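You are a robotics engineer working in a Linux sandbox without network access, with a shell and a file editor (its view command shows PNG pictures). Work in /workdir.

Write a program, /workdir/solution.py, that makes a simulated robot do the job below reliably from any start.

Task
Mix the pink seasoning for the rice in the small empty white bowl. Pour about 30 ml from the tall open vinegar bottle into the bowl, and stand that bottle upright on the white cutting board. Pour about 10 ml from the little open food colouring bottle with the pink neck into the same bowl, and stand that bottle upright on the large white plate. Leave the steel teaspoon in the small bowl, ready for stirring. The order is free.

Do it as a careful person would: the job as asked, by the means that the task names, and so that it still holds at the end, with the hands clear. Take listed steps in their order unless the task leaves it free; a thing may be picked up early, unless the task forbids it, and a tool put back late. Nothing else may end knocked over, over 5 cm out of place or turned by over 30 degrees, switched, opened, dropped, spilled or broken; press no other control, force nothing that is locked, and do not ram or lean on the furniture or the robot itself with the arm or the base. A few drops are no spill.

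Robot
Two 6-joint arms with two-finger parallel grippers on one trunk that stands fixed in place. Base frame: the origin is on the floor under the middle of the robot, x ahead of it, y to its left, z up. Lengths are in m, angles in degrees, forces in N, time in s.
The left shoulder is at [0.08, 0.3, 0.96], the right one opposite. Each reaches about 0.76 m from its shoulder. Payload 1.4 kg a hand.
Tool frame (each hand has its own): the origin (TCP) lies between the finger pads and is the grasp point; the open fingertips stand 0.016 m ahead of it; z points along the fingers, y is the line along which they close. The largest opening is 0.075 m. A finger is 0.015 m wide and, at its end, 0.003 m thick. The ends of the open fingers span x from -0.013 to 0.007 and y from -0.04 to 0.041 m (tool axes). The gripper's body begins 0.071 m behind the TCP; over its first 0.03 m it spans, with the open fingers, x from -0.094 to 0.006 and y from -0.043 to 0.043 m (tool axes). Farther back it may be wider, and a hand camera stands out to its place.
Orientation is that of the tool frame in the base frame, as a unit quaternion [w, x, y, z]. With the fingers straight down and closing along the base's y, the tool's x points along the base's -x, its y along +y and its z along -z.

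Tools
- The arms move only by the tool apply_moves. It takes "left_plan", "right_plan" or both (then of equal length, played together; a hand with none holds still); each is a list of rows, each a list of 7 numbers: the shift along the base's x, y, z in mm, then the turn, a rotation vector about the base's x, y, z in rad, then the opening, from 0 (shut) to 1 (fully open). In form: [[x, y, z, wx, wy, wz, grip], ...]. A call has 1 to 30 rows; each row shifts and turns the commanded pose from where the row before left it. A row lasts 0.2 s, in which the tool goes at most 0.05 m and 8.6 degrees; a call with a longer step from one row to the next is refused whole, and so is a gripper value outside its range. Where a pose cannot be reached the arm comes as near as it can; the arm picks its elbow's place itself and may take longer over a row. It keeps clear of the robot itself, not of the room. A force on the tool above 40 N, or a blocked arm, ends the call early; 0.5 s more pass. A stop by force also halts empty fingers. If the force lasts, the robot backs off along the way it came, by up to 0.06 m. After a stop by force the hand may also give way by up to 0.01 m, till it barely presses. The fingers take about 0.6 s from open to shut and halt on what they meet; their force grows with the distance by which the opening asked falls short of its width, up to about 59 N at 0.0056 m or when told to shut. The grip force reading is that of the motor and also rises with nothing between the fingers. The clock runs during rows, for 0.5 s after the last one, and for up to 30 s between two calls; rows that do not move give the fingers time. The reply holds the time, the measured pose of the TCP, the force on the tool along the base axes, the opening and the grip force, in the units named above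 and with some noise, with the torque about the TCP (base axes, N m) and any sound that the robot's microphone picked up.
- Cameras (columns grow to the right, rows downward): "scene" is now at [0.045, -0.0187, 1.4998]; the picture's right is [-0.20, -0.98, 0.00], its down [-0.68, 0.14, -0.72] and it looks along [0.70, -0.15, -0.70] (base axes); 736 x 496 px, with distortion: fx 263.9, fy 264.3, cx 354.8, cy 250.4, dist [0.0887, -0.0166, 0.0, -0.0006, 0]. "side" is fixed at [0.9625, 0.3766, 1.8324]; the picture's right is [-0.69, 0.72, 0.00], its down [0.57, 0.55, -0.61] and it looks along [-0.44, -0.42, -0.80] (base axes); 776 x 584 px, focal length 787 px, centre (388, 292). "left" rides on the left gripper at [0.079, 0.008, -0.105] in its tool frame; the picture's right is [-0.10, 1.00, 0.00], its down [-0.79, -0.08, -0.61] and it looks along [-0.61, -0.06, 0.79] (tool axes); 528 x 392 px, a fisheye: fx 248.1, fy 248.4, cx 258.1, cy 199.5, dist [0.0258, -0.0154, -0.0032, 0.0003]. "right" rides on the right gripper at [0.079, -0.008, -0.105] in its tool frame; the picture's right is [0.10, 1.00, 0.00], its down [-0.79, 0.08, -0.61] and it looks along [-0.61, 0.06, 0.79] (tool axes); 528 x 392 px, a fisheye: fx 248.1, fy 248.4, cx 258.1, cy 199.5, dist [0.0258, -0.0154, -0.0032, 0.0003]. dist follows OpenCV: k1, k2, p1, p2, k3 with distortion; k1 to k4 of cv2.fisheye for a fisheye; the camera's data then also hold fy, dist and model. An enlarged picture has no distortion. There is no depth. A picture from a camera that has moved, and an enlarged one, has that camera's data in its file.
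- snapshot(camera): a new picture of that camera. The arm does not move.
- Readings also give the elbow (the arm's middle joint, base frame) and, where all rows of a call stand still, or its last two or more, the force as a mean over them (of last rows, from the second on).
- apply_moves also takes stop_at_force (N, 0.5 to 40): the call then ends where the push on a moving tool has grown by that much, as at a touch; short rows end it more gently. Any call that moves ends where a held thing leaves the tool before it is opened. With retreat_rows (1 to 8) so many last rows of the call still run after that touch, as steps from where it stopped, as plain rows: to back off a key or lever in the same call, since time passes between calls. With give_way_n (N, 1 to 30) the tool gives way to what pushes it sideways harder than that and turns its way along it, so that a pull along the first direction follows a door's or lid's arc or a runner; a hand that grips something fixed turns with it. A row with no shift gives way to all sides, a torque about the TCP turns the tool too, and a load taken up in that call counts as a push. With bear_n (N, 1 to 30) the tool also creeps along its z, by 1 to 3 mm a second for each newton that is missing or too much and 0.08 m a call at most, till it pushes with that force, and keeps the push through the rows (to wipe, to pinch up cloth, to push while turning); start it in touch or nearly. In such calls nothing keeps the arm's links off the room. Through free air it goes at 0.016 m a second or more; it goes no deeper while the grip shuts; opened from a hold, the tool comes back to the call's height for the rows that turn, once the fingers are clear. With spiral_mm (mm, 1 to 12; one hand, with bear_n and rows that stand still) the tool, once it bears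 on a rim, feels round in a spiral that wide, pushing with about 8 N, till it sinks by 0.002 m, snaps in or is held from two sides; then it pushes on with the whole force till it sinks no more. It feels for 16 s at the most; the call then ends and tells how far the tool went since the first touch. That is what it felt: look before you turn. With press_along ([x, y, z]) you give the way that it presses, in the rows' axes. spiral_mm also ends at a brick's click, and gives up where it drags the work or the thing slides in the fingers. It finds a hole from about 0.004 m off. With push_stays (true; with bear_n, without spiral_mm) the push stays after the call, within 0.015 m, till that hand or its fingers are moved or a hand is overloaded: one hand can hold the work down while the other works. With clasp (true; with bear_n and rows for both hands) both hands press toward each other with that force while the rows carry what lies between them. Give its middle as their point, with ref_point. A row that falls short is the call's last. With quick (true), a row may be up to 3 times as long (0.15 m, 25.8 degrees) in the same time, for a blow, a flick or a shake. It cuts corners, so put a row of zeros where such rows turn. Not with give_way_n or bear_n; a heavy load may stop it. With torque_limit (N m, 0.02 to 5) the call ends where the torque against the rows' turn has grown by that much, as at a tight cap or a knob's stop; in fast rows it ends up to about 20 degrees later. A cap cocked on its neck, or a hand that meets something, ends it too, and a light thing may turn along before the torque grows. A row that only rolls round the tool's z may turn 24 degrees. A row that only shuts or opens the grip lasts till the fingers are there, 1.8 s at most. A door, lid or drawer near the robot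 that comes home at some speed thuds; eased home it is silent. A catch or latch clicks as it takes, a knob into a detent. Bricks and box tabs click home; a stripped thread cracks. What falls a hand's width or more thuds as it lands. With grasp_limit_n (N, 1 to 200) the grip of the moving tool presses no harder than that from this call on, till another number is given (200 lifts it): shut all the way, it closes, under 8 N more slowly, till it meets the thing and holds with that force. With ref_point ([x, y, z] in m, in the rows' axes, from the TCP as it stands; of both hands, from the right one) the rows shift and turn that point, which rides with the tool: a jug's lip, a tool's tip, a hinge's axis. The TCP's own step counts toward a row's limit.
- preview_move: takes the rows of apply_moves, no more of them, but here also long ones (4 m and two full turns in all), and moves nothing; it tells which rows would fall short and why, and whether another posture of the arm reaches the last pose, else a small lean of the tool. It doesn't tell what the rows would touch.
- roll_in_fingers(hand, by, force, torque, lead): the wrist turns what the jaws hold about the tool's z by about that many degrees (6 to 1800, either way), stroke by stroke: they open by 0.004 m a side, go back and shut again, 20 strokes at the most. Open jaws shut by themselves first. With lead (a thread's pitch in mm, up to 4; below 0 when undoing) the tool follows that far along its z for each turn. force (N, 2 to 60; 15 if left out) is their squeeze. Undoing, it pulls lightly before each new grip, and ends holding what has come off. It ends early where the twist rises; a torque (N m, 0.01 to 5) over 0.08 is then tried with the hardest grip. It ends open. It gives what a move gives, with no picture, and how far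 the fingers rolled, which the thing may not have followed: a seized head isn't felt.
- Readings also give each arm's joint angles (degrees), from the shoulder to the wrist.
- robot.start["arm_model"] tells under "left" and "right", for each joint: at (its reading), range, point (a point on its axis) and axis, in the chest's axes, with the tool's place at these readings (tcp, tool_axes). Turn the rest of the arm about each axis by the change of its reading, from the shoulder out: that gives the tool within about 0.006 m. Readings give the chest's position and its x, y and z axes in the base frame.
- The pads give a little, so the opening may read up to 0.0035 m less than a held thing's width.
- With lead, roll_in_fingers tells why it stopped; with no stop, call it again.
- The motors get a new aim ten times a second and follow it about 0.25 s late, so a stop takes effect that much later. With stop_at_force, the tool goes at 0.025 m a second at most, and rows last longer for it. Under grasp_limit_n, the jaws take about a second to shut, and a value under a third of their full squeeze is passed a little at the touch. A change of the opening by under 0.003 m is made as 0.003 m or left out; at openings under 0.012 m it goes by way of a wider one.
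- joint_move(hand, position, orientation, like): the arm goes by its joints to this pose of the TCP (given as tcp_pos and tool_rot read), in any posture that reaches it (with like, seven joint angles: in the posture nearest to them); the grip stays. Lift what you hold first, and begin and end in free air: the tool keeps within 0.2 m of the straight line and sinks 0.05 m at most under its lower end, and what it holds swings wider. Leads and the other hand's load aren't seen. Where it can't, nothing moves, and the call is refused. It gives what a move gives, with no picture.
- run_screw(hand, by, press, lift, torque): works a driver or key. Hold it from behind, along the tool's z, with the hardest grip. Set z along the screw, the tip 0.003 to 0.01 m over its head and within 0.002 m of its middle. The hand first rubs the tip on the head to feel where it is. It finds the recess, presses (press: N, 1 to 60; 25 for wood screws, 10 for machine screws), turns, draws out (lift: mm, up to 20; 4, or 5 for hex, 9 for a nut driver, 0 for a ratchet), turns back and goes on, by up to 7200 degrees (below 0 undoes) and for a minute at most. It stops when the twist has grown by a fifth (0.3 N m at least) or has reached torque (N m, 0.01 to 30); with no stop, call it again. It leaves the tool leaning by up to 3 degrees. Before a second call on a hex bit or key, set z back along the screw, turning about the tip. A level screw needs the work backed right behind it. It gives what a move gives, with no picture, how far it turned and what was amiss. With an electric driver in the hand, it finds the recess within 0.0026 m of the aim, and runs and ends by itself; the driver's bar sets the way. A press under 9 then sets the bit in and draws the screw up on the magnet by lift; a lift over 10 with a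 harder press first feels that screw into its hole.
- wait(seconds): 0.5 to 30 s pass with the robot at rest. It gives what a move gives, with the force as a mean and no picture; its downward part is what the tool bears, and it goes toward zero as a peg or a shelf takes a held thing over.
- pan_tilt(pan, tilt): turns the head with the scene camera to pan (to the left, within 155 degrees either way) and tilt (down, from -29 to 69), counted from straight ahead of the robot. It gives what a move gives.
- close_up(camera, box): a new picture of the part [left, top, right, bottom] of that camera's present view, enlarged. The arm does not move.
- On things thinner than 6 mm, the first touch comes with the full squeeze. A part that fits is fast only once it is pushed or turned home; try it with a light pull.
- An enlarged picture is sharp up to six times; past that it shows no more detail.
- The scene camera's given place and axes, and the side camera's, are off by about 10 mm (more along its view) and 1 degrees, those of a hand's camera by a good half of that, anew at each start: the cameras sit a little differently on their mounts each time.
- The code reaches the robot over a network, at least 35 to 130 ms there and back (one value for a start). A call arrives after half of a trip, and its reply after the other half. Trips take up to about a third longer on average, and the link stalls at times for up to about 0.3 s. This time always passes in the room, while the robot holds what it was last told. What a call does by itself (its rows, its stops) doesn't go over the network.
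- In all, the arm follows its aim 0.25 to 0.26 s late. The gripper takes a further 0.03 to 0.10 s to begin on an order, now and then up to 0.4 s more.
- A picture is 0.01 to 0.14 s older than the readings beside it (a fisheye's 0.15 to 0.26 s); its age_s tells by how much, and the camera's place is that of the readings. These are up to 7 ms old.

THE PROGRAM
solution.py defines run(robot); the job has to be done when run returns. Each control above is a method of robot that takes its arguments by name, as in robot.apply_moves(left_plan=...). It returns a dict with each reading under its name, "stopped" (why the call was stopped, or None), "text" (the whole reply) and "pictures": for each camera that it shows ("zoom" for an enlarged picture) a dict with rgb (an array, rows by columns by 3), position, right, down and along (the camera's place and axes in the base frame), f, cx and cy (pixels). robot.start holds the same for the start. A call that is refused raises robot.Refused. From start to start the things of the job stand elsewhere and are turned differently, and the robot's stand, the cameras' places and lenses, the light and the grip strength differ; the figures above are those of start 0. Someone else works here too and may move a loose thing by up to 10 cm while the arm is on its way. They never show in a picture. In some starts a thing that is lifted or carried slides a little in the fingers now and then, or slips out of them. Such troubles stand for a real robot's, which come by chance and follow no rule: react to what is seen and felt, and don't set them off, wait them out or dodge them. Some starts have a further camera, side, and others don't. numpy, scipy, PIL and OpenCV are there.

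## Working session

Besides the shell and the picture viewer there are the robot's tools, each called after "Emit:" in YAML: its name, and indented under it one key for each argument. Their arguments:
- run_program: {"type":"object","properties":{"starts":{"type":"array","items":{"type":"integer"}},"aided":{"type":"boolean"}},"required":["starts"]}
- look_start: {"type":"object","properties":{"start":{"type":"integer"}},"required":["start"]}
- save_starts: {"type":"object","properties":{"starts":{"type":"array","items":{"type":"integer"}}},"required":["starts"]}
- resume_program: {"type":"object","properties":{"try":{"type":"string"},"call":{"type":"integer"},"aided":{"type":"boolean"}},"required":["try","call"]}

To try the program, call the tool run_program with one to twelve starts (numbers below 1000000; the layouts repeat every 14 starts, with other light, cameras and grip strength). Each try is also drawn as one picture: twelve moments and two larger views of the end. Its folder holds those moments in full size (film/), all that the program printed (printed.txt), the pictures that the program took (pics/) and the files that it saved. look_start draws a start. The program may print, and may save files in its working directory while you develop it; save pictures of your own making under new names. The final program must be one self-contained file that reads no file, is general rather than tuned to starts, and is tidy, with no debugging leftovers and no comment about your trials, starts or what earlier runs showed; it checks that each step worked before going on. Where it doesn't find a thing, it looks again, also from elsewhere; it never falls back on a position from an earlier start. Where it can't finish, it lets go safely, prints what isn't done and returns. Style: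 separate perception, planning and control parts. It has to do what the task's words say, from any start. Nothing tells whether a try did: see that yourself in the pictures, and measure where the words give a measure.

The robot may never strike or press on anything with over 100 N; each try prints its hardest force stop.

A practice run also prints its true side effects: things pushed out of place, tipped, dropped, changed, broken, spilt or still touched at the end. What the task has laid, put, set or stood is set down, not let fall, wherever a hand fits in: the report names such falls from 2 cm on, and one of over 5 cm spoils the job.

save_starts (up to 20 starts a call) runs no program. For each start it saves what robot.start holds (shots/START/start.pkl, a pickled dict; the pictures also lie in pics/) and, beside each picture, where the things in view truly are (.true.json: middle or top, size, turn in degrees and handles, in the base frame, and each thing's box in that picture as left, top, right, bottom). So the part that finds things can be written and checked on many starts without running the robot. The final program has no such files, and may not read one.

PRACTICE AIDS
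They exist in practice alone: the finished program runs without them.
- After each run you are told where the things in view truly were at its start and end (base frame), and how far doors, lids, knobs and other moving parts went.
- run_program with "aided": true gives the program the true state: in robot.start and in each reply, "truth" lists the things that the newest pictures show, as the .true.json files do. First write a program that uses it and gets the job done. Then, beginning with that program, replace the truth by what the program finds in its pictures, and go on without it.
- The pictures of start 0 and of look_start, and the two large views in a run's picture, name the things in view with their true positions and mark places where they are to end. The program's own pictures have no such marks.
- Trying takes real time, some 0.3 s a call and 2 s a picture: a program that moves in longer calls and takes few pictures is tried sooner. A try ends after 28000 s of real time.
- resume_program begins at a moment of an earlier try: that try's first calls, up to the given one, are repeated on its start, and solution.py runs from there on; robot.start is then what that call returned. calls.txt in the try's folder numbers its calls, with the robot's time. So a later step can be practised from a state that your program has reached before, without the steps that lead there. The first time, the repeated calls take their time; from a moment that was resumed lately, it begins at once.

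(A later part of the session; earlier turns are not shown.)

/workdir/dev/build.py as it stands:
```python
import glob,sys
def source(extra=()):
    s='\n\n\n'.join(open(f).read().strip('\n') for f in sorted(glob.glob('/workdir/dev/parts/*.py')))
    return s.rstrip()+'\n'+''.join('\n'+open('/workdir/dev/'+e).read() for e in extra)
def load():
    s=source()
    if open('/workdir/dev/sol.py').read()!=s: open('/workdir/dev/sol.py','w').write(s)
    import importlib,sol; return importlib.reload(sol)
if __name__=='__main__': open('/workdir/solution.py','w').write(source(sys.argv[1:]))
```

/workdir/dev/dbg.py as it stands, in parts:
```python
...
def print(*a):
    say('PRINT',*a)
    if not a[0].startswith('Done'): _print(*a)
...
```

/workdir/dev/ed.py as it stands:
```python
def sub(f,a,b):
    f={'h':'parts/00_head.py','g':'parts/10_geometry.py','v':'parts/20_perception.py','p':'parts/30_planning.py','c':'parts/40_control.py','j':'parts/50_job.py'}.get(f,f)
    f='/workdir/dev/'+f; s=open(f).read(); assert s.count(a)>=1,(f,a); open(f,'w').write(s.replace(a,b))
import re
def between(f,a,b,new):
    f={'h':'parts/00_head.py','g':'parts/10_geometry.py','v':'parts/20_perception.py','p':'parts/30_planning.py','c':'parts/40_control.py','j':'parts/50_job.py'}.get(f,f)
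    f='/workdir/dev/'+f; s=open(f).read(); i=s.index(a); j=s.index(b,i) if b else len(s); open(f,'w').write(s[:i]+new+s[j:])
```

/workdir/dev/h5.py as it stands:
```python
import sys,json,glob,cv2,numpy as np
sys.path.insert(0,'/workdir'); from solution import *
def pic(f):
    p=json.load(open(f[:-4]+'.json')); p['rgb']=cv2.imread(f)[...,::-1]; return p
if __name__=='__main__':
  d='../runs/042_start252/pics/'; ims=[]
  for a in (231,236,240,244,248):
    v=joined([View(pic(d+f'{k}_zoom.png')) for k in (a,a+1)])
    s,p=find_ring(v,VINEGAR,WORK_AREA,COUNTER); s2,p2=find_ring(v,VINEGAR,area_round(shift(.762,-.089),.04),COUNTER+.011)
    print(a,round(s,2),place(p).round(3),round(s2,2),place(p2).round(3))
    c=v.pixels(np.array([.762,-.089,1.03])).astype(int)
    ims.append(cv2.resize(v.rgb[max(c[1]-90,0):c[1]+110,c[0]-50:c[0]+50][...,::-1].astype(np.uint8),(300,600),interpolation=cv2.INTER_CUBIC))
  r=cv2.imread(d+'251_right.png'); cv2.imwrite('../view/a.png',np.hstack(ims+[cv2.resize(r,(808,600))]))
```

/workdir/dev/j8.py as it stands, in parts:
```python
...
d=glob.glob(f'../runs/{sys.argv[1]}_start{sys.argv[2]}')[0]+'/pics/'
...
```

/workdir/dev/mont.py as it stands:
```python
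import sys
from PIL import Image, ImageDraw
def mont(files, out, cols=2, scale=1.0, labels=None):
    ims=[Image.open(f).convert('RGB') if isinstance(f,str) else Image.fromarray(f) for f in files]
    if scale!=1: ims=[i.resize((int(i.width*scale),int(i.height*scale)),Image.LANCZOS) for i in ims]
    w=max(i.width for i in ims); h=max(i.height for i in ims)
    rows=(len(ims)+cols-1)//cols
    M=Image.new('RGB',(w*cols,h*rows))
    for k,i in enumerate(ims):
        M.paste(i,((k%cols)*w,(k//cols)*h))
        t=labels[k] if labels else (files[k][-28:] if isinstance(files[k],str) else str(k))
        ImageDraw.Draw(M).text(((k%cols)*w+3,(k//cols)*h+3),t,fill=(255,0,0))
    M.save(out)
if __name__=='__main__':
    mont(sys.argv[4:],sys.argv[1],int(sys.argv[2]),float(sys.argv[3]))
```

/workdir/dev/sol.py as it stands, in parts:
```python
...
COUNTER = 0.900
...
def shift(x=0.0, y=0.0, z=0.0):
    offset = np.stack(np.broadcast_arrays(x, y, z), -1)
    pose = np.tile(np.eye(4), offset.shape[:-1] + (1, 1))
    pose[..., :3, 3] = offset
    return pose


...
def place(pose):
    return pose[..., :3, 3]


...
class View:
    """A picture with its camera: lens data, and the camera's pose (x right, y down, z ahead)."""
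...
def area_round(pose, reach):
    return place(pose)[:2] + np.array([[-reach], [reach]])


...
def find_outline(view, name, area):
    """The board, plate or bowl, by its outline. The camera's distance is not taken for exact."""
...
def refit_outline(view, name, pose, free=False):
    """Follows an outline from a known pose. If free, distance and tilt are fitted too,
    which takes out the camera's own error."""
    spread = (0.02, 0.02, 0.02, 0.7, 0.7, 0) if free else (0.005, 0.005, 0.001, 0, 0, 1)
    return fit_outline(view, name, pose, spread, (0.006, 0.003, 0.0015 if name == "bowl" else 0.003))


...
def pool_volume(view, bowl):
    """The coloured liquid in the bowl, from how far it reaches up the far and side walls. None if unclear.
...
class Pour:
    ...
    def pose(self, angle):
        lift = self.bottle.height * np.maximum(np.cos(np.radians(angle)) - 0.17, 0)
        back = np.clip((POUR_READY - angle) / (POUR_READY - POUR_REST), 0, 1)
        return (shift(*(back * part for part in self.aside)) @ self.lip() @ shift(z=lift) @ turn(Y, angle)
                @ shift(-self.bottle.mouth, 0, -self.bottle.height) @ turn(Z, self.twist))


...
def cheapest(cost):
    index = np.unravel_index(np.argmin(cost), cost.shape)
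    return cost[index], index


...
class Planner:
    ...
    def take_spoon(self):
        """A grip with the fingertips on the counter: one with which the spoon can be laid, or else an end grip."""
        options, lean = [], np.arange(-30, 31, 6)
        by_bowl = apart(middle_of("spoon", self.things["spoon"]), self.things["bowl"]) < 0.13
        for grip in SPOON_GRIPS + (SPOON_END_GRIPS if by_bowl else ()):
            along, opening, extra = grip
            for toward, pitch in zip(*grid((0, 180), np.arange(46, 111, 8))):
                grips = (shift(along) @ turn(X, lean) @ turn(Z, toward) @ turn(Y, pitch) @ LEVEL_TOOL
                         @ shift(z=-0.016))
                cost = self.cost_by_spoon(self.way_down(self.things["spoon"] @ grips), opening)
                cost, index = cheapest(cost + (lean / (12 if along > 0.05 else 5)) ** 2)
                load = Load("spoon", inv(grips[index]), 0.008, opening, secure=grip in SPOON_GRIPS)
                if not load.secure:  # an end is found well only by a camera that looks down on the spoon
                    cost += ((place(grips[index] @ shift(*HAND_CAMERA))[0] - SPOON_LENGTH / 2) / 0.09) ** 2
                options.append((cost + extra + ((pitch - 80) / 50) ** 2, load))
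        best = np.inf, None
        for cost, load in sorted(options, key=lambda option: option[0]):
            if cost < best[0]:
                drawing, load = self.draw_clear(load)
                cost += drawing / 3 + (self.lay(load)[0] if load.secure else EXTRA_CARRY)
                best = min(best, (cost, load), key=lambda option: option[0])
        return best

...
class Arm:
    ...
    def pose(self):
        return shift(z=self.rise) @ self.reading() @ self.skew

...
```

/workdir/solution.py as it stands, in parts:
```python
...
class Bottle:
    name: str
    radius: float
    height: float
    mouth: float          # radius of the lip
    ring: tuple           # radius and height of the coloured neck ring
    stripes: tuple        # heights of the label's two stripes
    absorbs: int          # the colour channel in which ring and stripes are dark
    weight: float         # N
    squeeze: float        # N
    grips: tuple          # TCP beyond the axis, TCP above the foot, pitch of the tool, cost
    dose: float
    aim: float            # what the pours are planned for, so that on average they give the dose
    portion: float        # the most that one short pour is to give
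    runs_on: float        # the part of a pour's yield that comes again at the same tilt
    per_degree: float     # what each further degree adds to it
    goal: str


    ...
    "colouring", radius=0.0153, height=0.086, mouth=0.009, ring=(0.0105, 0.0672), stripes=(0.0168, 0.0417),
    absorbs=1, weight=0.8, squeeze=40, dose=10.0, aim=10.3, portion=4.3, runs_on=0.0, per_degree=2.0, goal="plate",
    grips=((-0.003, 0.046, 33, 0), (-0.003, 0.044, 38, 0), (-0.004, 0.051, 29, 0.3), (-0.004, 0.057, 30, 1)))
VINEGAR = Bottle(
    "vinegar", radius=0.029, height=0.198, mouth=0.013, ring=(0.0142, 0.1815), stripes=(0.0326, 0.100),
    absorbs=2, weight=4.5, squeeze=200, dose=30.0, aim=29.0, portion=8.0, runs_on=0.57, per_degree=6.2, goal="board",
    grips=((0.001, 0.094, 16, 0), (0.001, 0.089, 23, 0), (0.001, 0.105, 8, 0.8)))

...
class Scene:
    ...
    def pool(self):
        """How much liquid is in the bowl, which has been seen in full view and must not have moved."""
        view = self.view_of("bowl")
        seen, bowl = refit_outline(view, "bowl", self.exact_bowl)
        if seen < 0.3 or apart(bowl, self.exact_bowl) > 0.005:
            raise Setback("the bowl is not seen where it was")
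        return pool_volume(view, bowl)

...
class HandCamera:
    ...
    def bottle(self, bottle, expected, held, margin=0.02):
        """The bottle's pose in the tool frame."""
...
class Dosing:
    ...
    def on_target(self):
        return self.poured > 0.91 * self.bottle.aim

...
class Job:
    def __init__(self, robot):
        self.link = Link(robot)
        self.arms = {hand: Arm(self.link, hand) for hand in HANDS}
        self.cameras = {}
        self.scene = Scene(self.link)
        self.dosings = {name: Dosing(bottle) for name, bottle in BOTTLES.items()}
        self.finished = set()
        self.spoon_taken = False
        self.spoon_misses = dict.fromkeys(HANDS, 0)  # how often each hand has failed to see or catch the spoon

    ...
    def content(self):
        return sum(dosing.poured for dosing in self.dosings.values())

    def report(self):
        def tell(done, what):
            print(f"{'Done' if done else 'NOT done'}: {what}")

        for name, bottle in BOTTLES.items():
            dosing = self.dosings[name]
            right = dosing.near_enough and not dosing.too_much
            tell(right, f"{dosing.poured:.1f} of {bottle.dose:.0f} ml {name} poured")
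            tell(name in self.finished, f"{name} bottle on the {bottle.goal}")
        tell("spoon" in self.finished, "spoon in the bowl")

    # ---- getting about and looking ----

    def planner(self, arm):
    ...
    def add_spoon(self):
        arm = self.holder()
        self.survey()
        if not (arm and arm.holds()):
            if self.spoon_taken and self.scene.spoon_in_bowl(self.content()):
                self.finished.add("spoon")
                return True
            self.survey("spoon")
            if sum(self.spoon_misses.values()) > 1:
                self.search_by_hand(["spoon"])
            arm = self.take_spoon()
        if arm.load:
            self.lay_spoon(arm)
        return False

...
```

Emit:
run_program:
  starts: [102,103,104,106,107,108]

```text
start 102: the program ran to its end; ended at 146 s after 101 calls; force stops 0; side effects: none; picture: runs/072_start102/film.png
truly, at the start (base frame, m): rice vinegar bottle middle [0.692, -0.32, 0.999], turned 90.0 degrees; small rice bowl middle [0.57, -0.035, 0.93], turned 4.0 degrees; board top [0.815, -0.02, 0.911], turned -88.0 degrees; food colouring bottle middle [0.425, 0.054, 0.943], turned 75.0 degrees; serving plate top [0.487, 0.273, 0.906], turned -20.0 degrees; teaspoon middle [0.507, -0.195, 0.907], turned -1.0 degrees; serving plate middle [0.487, 0.273, 0.91], turned -20.0 degrees; vinegar cap middle [0.55, -0.4, 0.908], turned -90.0 degrees; right unit drawer middle [0.627, -0.3, 0.78], slid to 0.0 (shut 0.0, open 0.475); colouring cap middle [0.65, 0.33, 0.908], turned -90.0 degrees; right middle cupboard door middle [0.429, 0.176, 0.51], turned to 0.0 degrees (shut 0.0, open 108.0)
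truly, at the end (base frame, m): rice vinegar bottle middle [0.692, -0.32, 0.999], turned 90.0 degrees; small rice bowl middle [0.57, -0.035, 0.93], turned 4.0 degrees; board top [0.815, -0.02, 0.911], turned -88.0 degrees; food colouring bottle middle [0.425, 0.054, 0.943], turned 75.0 degrees; serving plate top [0.487, 0.273, 0.906], turned -20.0 degrees; teaspoon middle [0.576, -0.066, 0.948], turned 96.0 degrees
truly, parts that move: right unit drawer slides from 0 (shut) to 475 (open) mm: 0 at the start, 0 to 0 on the way, 0 at the end; right middle cupboard door turns from 0 (shut) to 108 (open) degrees: 0 at the start, 0 to 0 on the way, 0 at the end
setup right 0.056 0.073 True
 right along=0.105 op=0.036 camx=0.7 zx=-0.69 lean=18 drawn=[-0.013 -0.048]
setup failed the fingers have missed the spoon
bowl [ 0.5873 -0.0406] in spoon frame [ 0.034 -0.159]
 right along=0.105 op=0.036 camx=0.9 zx=-0.47 lean=-0 drawn=[-0. -0.]
 width 0.0078
bowl [ 0.5873 -0.0407]

start 103: the program ran to its end; ended at 281 s after 173 calls; force stops 0; side effects: none; picture: runs/072_start103/film.png
truly, at the start (base frame, m): rice vinegar bottle middle [0.44, -0.271, 0.999], turned 11.0 degrees; small rice bowl middle [0.537, -0.008, 0.93], turned -87.0 degrees; board top [0.765, 0.03, 0.911], turned -88.0 degrees; food colouring bottle middle [0.579, 0.129, 0.943], turned 61.0 degrees; serving plate top [0.52, 0.27, 0.906], turned -90.0 degrees; teaspoon middle [0.393, -0.082, 0.907], turned -143.0 degrees; vinegar cap middle [0.5, -0.35, 0.908], turned -90.0 degrees; serving plate middle [0.52, 0.27, 0.91], turned -90.0 degrees; colouring cap middle [0.6, 0.38, 0.908], turned -90.0 degrees; right unit drawer middle [0.577, -0.25, 0.78], slid to 0.0 (shut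 0.0, open 0.475); right middle cupboard door middle [0.379, 0.226, 0.51], turned to 0.0 degrees (shut 0.0, open 108.0)
truly, at the end (base frame, m): rice vinegar bottle middle [0.44, -0.271, 0.999], turned 11.0 degrees; small rice bowl middle [0.537, -0.008, 0.93], turned -87.0 degrees; board top [0.765, 0.03, 0.911], turned -88.0 degrees; food colouring bottle middle [0.579, 0.129, 0.943], turned 61.0 degrees; serving plate top [0.52, 0.27, 0.906], turned -90.0 degrees; teaspoon middle [0.575, -0.029, 0.953], turned 164.0 degrees
truly, parts that move: right unit drawer slides from 0 (shut) to 475 (open) mm: 0 at the start, 0 to 0 on the way, 0 at the end; right middle cupboard door turns from 0 (shut) to 108 (open) degrees: 0 at the start, 0 to 0 on the way, 0 at the end
setup right 0.118 0.066 False
 right along=0.029 op=0.048 camx=-0.8 zx=0.59 lean=-0 drawn=[0.   0.05]
 width 0.0275
bowl [ 0.5281 -0.0167] in spoon frame [ 0.118 -0.051]
 left along=0.029 op=0.048 camx=0.9 zx=0.34 lean=6 drawn=[0.   0.08]
 width 0.0265
bowl [ 0.5281 -0.0168] in spoon frame [ 0.076 -0.115]
 left along=0.095 op=0.036 camx=-1.0 zx=0.21 lean=-12 drawn=[-0. -0.]
 width 0.0058
Trying again: the left arm has stopped in row 8 (left hand): the held thing left the tool; the commanded pose is now the measured one
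bowl [ 0.5281 -0.0168] in spoon frame [ 0.078 -0.109]
 left along=0.095 op=0.036 camx=-1.0 zx=0.21 lean=-12 drawn=[0.    0.025]
 width 0.0054
bowl [ 0.5282 -0.0168]

start 104: the program ran to its end; ended at 118 s after 75 calls; force stops 0; side effects: none; picture: runs/072_start104/film.png
truly, at the start (base frame, m): rice vinegar bottle middle [0.582, -0.207, 0.999], turned -82.0 degrees; small rice bowl middle [0.521, -0.063, 0.93], turned 21.0 degrees; board top [0.765, 0.03, 0.911], turned -88.0 degrees; food colouring bottle middle [0.563, 0.077, 0.943], turned -152.0 degrees; serving plate top [0.428, 0.366, 0.906], turned 75.0 degrees; teaspoon middle [0.385, 0.074, 0.907], turned 97.0 degrees; vinegar cap middle [0.5, -0.35, 0.908], turned -90.0 degrees; serving plate middle [0.428, 0.366, 0.91], turned 75.0 degrees; right unit drawer middle [0.577, -0.25, 0.78], slid to 0.0 (shut 0.0, open 0.475); colouring cap middle [0.6, 0.38, 0.908], turned -90.0 degrees
truly, at the end (base frame, m): rice vinegar bottle middle [0.582, -0.207, 0.999], turned -82.0 degrees; small rice bowl middle [0.521, -0.063, 0.93], turned 21.0 degrees; board top [0.765, 0.03, 0.911], turned -88.0 degrees; food colouring bottle middle [0.563, 0.077, 0.943], turned -152.0 degrees; serving plate top [0.428, 0.366, 0.906], turned 75.0 degrees; teaspoon middle [0.549, -0.084, 0.949], turned 160.0 degrees; serving plate middle [0.428, 0.366, 0.91], turned 75.0 degrees
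truly, parts that move: right unit drawer slides from 0 (shut) to 475 (open) mm: 0 at the start, 0 to 0 on the way, 0 at the end; right middle cupboard door turns from 0 (shut) to 108 (open) degrees: 0 at the start, 0 to 0 on the way, 0 at the end
setup left 0.059 0.074 True
 left along=0.105 op=0.024 camx=-0.9 zx=0.34 lean=30 drawn=[-0.012 -0.022]
setup failed the spoon is not quite where it was expected
bowl [ 0.5097 -0.0696] in spoon frame [0.218 0.117]
 left along=0.095 op=0.036 camx=-0.9 zx=0.34 lean=-0 drawn=[-0. -0.]
 width 0.006
bowl [ 0.5097 -0.0696]

start 106: the program ran to its end; ended at 153 s after 101 calls; force stops 0; side effects: none; picture: runs/072_start106/film.png
truly, at the start (base frame, m): rice vinegar bottle middle [0.44, -0.178, 0.999], turned -157.0 degrees; small rice bowl middle [0.524, -0.049, 0.93], turned 66.0 degrees; board top [0.765, 0.03, 0.911], turned -88.0 degrees; food colouring bottle middle [0.584, 0.116, 0.943], turned 26.0 degrees; serving plate top [0.468, 0.379, 0.906], turned -95.0 degrees; teaspoon middle [0.41, -0.05, 0.907], turned -90.0 degrees; vinegar cap middle [0.5, -0.35, 0.908], turned -90.0 degrees; serving plate middle [0.468, 0.379, 0.91], turned -95.0 degrees; right unit drawer middle [0.577, -0.25, 0.78], slid to 0.0 (shut 0.0, open 0.475); colouring cap middle [0.6, 0.38, 0.908], turned -90.0 degrees; right middle cupboard door middle [0.379, 0.226, 0.51], turned to 0.0 degrees (shut 0.0, open 108.0)
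truly, at the end (base frame, m): rice vinegar bottle middle [0.44, -0.178, 0.999], turned -157.0 degrees; small rice bowl middle [0.524, -0.049, 0.93], turned 66.0 degrees; board top [0.765, 0.03, 0.911], turned -88.0 degrees; food colouring bottle middle [0.584, 0.116, 0.943], turned 26.0 degrees; serving plate top [0.468, 0.379, 0.906], turned -95.0 degrees; teaspoon middle [0.531, -0.018, 0.949], turned -109.0 degrees; serving plate middle [0.468, 0.379, 0.91], turned -95.0 degrees
truly, parts that move: right unit drawer slides from 0 (shut) to 475 (open) mm: 0 at the start, 0 to 0 on the way, 0 at the end; right middle cupboard door turns from 0 (shut) to 108 (open) degrees: 0 at the start, 0 to 0 on the way, 0 at the end
setup right 0.057 0.066 True
 right along=0.105 op=0.024 camx=-1.0 zx=-0.07 lean=-24 drawn=[-0.025 -0.   ]
setup failed the fingers have missed the spoon
bowl [ 0.5289 -0.0594] in spoon frame [ 0.066 -0.11 ]
 left along=0.105 op=0.036 camx=0.8 zx=-0.59 lean=6 drawn=[-0. -0.]
 width 0.0015
bowl [ 0.5289 -0.0593]

start 107: the program ran to its end; ended at 181 s after 97 calls; force stops 0; side effects: none; picture: runs/072_start107/film.png
truly, at the start (base frame, m): rice vinegar bottle middle [0.558, -0.1, 0.999], turned 16.0 degrees; small rice bowl middle [0.519, 0.055, 0.93], turned 121.0 degrees; board top [0.765, 0.03, 0.911], turned -88.0 degrees; food colouring bottle middle [0.391, 0.064, 0.943], turned -163.0 degrees; serving plate top [0.52, 0.27, 0.906], turned -90.0 degrees; teaspoon middle [0.418, -0.108, 0.907], turned 81.0 degrees; serving plate middle [0.52, 0.27, 0.91], turned -90.0 degrees; vinegar cap middle [0.5, -0.35, 0.908], turned -90.0 degrees; right unit drawer middle [0.577, -0.25, 0.78], slid to 0.0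 (shut 0.0, open 0.475); colouring cap middle [0.6, 0.38, 0.908], turned -90.0 degrees; right middle cupboard door middle [0.379, 0.226, 0.51], turned to 0.0 degrees (shut 0.0, open 108.0)
truly, at the end (base frame, m): rice vinegar bottle middle [0.558, -0.1, 0.999], turned 16.0 degrees; small rice bowl middle [0.519, 0.055, 0.93], turned 121.0 degrees; board top [0.765, 0.03, 0.911], turned -88.0 degrees; food colouring bottle middle [0.391, 0.064, 0.943], turned -163.0 degrees; serving plate top [0.52, 0.27, 0.906], turned -90.0 degrees; teaspoon middle [0.495, 0.065, 0.95], turned -27.0 degrees
truly, parts that move: right unit drawer slides from 0 (shut) to 475 (open) mm: 0 at the start, 0 to 0 on the way, 0 at the end; right middle cupboard door turns from 0 (shut) to 108 (open) degrees: 0 at the start, 0 to 0 on the way, 0 at the end
no setup
bowl [0.5148 0.0461] in spoon frame [-0.102  0.065]
 right along=0.105 op=0.036 camx=0.9 zx=-0.34 lean=-6 drawn=[-0. -0.]
Trying again: the fingers have missed the spoon
bowl [0.5148 0.0461] in spoon frame [-0.1    0.067]
 right along=0.105 op=0.036 camx=0.9 zx=-0.47 lean=-0 drawn=[-0. -0.]
 width 0.0068
bowl [0.515  0.0458]

start 108: the program ran to its end; ended at 174 s after 95 calls; force stops 0; side effects: none; picture: runs/072_start108/film.png
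truly, at the start (base frame, m): rice vinegar bottle middle [0.528, -0.256, 0.999], turned -111.0 degrees; small rice bowl middle [0.6, -0.107, 0.93], turned 179.0 degrees; board top [0.815, -0.02, 0.911], turned -88.0 degrees; food colouring bottle middle [0.512, 0.001, 0.943], turned 116.0 degrees; serving plate top [0.464, 0.208, 0.906], turned -1.0 degrees; teaspoon middle [0.441, -0.05, 0.907], turned 101.0 degrees; serving plate middle [0.464, 0.208, 0.91], turned -1.0 degrees; vinegar cap middle [0.55, -0.4, 0.908], turned -90.0 degrees; right unit drawer middle [0.627, -0.3, 0.78], slid to 0.0 (shut 0.0, open 0.475); colouring cap middle [0.65, 0.33, 0.908], turned -90.0 degrees; right middle cupboard door middle [0.429, 0.176, 0.51], turned to 0.0 degrees (shut 0.0, open 108.0)
truly, at the end (base frame, m): rice vinegar bottle middle [0.528, -0.256, 0.999], turned -111.0 degrees; small rice bowl middle [0.6, -0.107, 0.93], turned 179.0 degrees; board top [0.815, -0.02, 0.911], turned -88.0 degrees; food colouring bottle middle [0.512, 0.001, 0.943], turned 116.0 degrees; serving plate top [0.464, 0.208, 0.906], turned -1.0 degrees; teaspoon middle [0.602, -0.14, 0.949], turned 107.0 degrees
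truly, parts that move: right unit drawer slides from 0 (shut) to 475 (open) mm: 0 at the start, 0 to 0 on the way, 0 at the end; right middle cupboard door turns from 0 (shut) to 108 (open) degrees: 0 at the start, 0 to 0 on the way, 0 at the end
setup right 0.115 0.072 True
 right along=0.072 op=0.024 camx=0.9 zx=-0.34 lean=-30 drawn=[-0.035 -0.035]
setup failed the spoon is not quite where it was expected
bowl [ 0.5875 -0.115 ] in spoon frame [0.197 0.12 ]
 right along=0.105 op=0.036 camx=0.9 zx=-0.47 lean=-12 drawn=[-0.018 -0.018]
 width 0.0013
bowl [ 0.5875 -0.1151]
```

```bash
cd /workdir/dev; python3 - <<'E'
from ed import *
sub('p','''                cost, index = cheapest(cost + (lean / (12 if along > 0.05 else 5)) ** 2)
''','''                cost, index = cheapest(cost + (lean / (11 if along > 0.05 else 5)) ** 2 + (lean / 16) ** 4)
''')
E
python3 build.py; cat j8.py; cat > n6.py <<'E'
from h5 import *
for r in sorted(glob.glob('../runs/070_*')+glob.glob('../runs/063_*')):
    fs=sorted(glob.glob(r+'/pics/*.png')); v=View(pic(fs[-1]))
    c=v.pose@shift(*((np.array(v.rgb.shape[1::-1])/2-v.centre)/v.focal),1); e=place(v.pose); d=place(c)-e
    m=e+d*(COUNTER+.03-e[2])/d[2]
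    s,b=find_outline(v,'bowl',area_round(shift(*m),.03)); s,b=refit_outline(v,'bowl',b,free=True)
    t=open(r+'/printed.txt').read(); import re
    tot=sum(map(float,re.findall(r': ([\d.]+) of',t)))
    print(r[-3:],round(s,2),round(tot,1),pool_volume(v,b))
E
python3 n6.py; cat ../runs/070_start339/printed.txt; python3 j8.py 070 339
```

```text
import sys,glob,os,json
from h5 import *
from mont import mont
d=glob.glob(f'../runs/{sys.argv[1]}_start{sys.argv[2]}')[0]+'/pics/'
fs=sorted(glob.glob(d+'*_zoom.png'),key=lambda f:int(os.path.basename(f).split('_')[0]))
ov=joined([View(pic(d+f'{k:03d}_zoom.png')) for k in (27,28)])
s,b=find_outline(ov,'bowl',WORK_AREA)
s,b0=refit_outline(View(pic(d+'029_zoom.png')),'bowl',b,free=True)
o=[]
for f in fs:
    p=pic(f)
    if p['position'][2]<1.4 or p['f']<1500: continue
    v=View(p)
    if not v.shows(v.pixels(place(b0))): continue
    s,b=refit_outline(v,'bowl',b0); vol=pool_volume(v,b)
    o.append(f"{os.path.basename(f)[:3]}:{s:.2f}/{apart(b,b0)*1000:.0f}mm/{'-' if vol is None else round(vol,1)}")
print(*o)
321 0.97 45.2 46.822199815995106
322 0.97 37.4 39.57568286013035
323 0.97 44.2 45.09121073660172
324 0.97 55.2 57.73104814069211
325 0.98 42.8 43.615123044211096
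326 0.97 44.4 45.493913887237674
327 0.96 39.1 40.46814996128517
328 0.96 39.6 41.02045929635674
329 0.97 40.6 41.21905990396049
330 0.06 0.0 0.0
331 0.98 38.3 39.5597246557046
332 0.95 39.5 41.531837144850144
333 0.83 43.3 43.90161068175919
334 0.97 42.4 43.16399192449503
335 0.97 39.3 40.82714902360208
336 0.97 42.5 43.459419852745015
337 0.96 43.8 44.09927422634632
338 0.96 40.9 42.192786569534285
339 0.97 45.6 48.842115952911
340 0.97 40.5 41.71747854154734
341 0.97 38.0 39.451482177972444
342 0.97 36.7 38.989890882751325
343 0.97 39.4 42.05529276224518
344 0.96 42.0 7.08938100389804
NOT done: 12.8 of 10 ml colouring poured
Done: colouring bottle on the plate
Done: 32.8 of 30 ml vinegar poured
Done: vinegar bottle on the board
Done: spoon in the bowl
029:0.98/0mm/0.0 031:0.98/0mm/0.0 054:0.40/1mm/0.0 057:0.87/0mm/0.0 064:0.92/0mm/0.0 069:0.89/0mm/0.0 074:0.86/0mm/0.0 079:0.90/0mm/0.0 084:0.89/0mm/0.0 089:0.88/0mm/3.9 091:0.87/0mm/4.1 096:0.90/0mm/7.5 098:0.88/0mm/7.6 103:0.89/0mm/9.0 105:0.89/0mm/9.2 110:0.89/0mm/12.8 112:0.89/0mm/12.9 134:0.98/0mm/12.6 135:0.98/0mm/12.7 138:0.98/0mm/12.8 140:0.98/0mm/12.7 142:0.98/0mm/12.7 164:0.98/0mm/12.8 167:0.98/0mm/13.0 174:0.98/0mm/10.0 176:0.98/0mm/12.9 180:0.98/0mm/13.0 185:0.98/0mm/10.4 187:0.98/0mm/12.9 191:0.98/0mm/12.9 196:0.98/0mm/12.9 200:0.98/0mm/27.7 202:0.98/0mm/27.8 207:0.98/0mm/31.5 209:0.98/0mm/31.6 213:0.98/0mm/36.5 215:0.98/0mm/36.5 220:0.98/0mm/45.9 222:0.98/0mm/45.7 241:0.98/0mm/45.6 242:0.98/0mm/45.7 276:0.74/0mm/46.4 286:0.98/0mm/48.6
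```

```bash
cd /workdir/dev; python3 - <<'E'
from ed import *
sub('h','''    portion: float        # the most''','''    enough: float         # from here on, one more pour would likely end farther from the dose
    portion: float        # the most''')
sub('h','''    absorbs=1, weight=0.8, squeeze=40, dose=10.0, aim=10.3, portion=4.3, runs_on=0.0, per_degree=2.0, goal="plate",
''','''    absorbs=1, weight=0.8, squeeze=40, goal="plate",
    dose=10.0, aim=10.3, enough=8.9, portion=4.3, runs_on=0.0, per_degree=2.0,
''')
sub('h','''    absorbs=2, weight=4.5, squeeze=200, dose=30.0, aim=29.0, portion=8.0, runs_on=0.57, per_degree=6.2, goal="board",
''','''    absorbs=2, weight=4.5, squeeze=200, goal="board",
    dose=30.0, aim=29.0, enough=26.4, portion=8.0, runs_on=0.57, per_degree=6.2,
''')
sub('p','self.poured > 0.91 * self.bottle.aim','self.poured > self.bottle.enough')
sub('j','''        self.spoon_taken = False
''','''        self.last_pool = None  # what is in the bowl in the end
        self.spoon_taken = False
''')
sub('j','''                self.finished.add("spoon")
''','''                self.finished.add("spoon")
                self.last_pool = self.scene.pool()
''')
sub('j','''        tell("spoon" in self.finished, "spoon in the bowl")
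''','''        tell("spoon" in self.finished, "spoon in the bowl")
        if self.last_pool is not None:
            tell(self.last_pool > 0.8 * self.content(), f"{self.last_pool:.1f} ml of the mix kept in the bowl")
''')
E
python3 build.py; python3 tidy.py; python3 n3.py | head -8; cp ../solution.py final_073.py; cp -r parts parts_073
```

```text
2076 lines; long: []
trailing [] triple blank []
unused []
[]
[(1639, 'print(f"Trying again: {setback}")'), (1641, 'print(f"Cannot go on: {reason!r}")'), (1643, 'print(f"Giving up on the step {step.__name__}")'), (1652, 'print(f"{\'Done\' if done else \'NOT done\'}: {what}")'), (2064, 'print(f"While letting go: {trouble!r}")')]
344 left c=11.0 along=0.105 op=0.024 camx=-0.9 zx=-0.34 lean=-12 sec=True drawn=[-0.013  0.048] gap=13 t=0.3
0.05 0.03 right c=5.2 along=0.105 op=0.036 camx=0.7 zx=-0.69 lean=6 sec=True drawn=[ 0.   -0.05] gap=20 t=0.2
0.05 0.06 left c=18.8 along=0.122 op=0.024 camx=-1.0 zx=-0.21 lean=-18 sec=False drawn=[-0.021  0.077] gap=14 t=0.3
0.05 0.08 None
0.05 0.1 left c=20.4 along=0.029 op=0.048 camx=-0.7 zx=0.69 lean=-0 sec=False drawn=[-0.043 -0.025] gap=13 t=0.2
0.05 0.13 right c=13.7 along=0.029 op=0.048 camx=-0.8 zx=0.59 lean=-0 sec=False drawn=[0.   0.08] gap=34 t=0.2
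0.06 0.03 right c=4.9 along=0.105 op=0.036 camx=0.7 zx=-0.69 lean=-0 sec=True drawn=[ 0.   -0.05] gap=22 t=0.3
0.06 0.06 left c=18.7 along=0.122 op=0.024 camx=0.7 zx=-0.69 lean=-6 sec=False drawn=[0.   0.05] gap=15 t=0.2
Traceback (most recent call last):
  File "/workdir/dev/n3.py", line 24, in <module>
    show({**T,'spoon':sp},f'{d} {tang}')
    ~~~~^^^^^^^^^^^^^^^^^^^^^^^^^^^^^^^^
  File "/workdir/dev/n3.py", line 14, in show
    print(tag,min(out)[1] if out else None,flush=True)
    ~~~~~^^^^^^^^^^^^^^^^^^^^^^^^^^^^^^^^^^^^^^^^^^^^^
BrokenPipeError: [Errno 32] Broken pipe
Exception ignored on flushing sys.stdout:
BrokenPipeError: [Errno 32] Broken pipe
```

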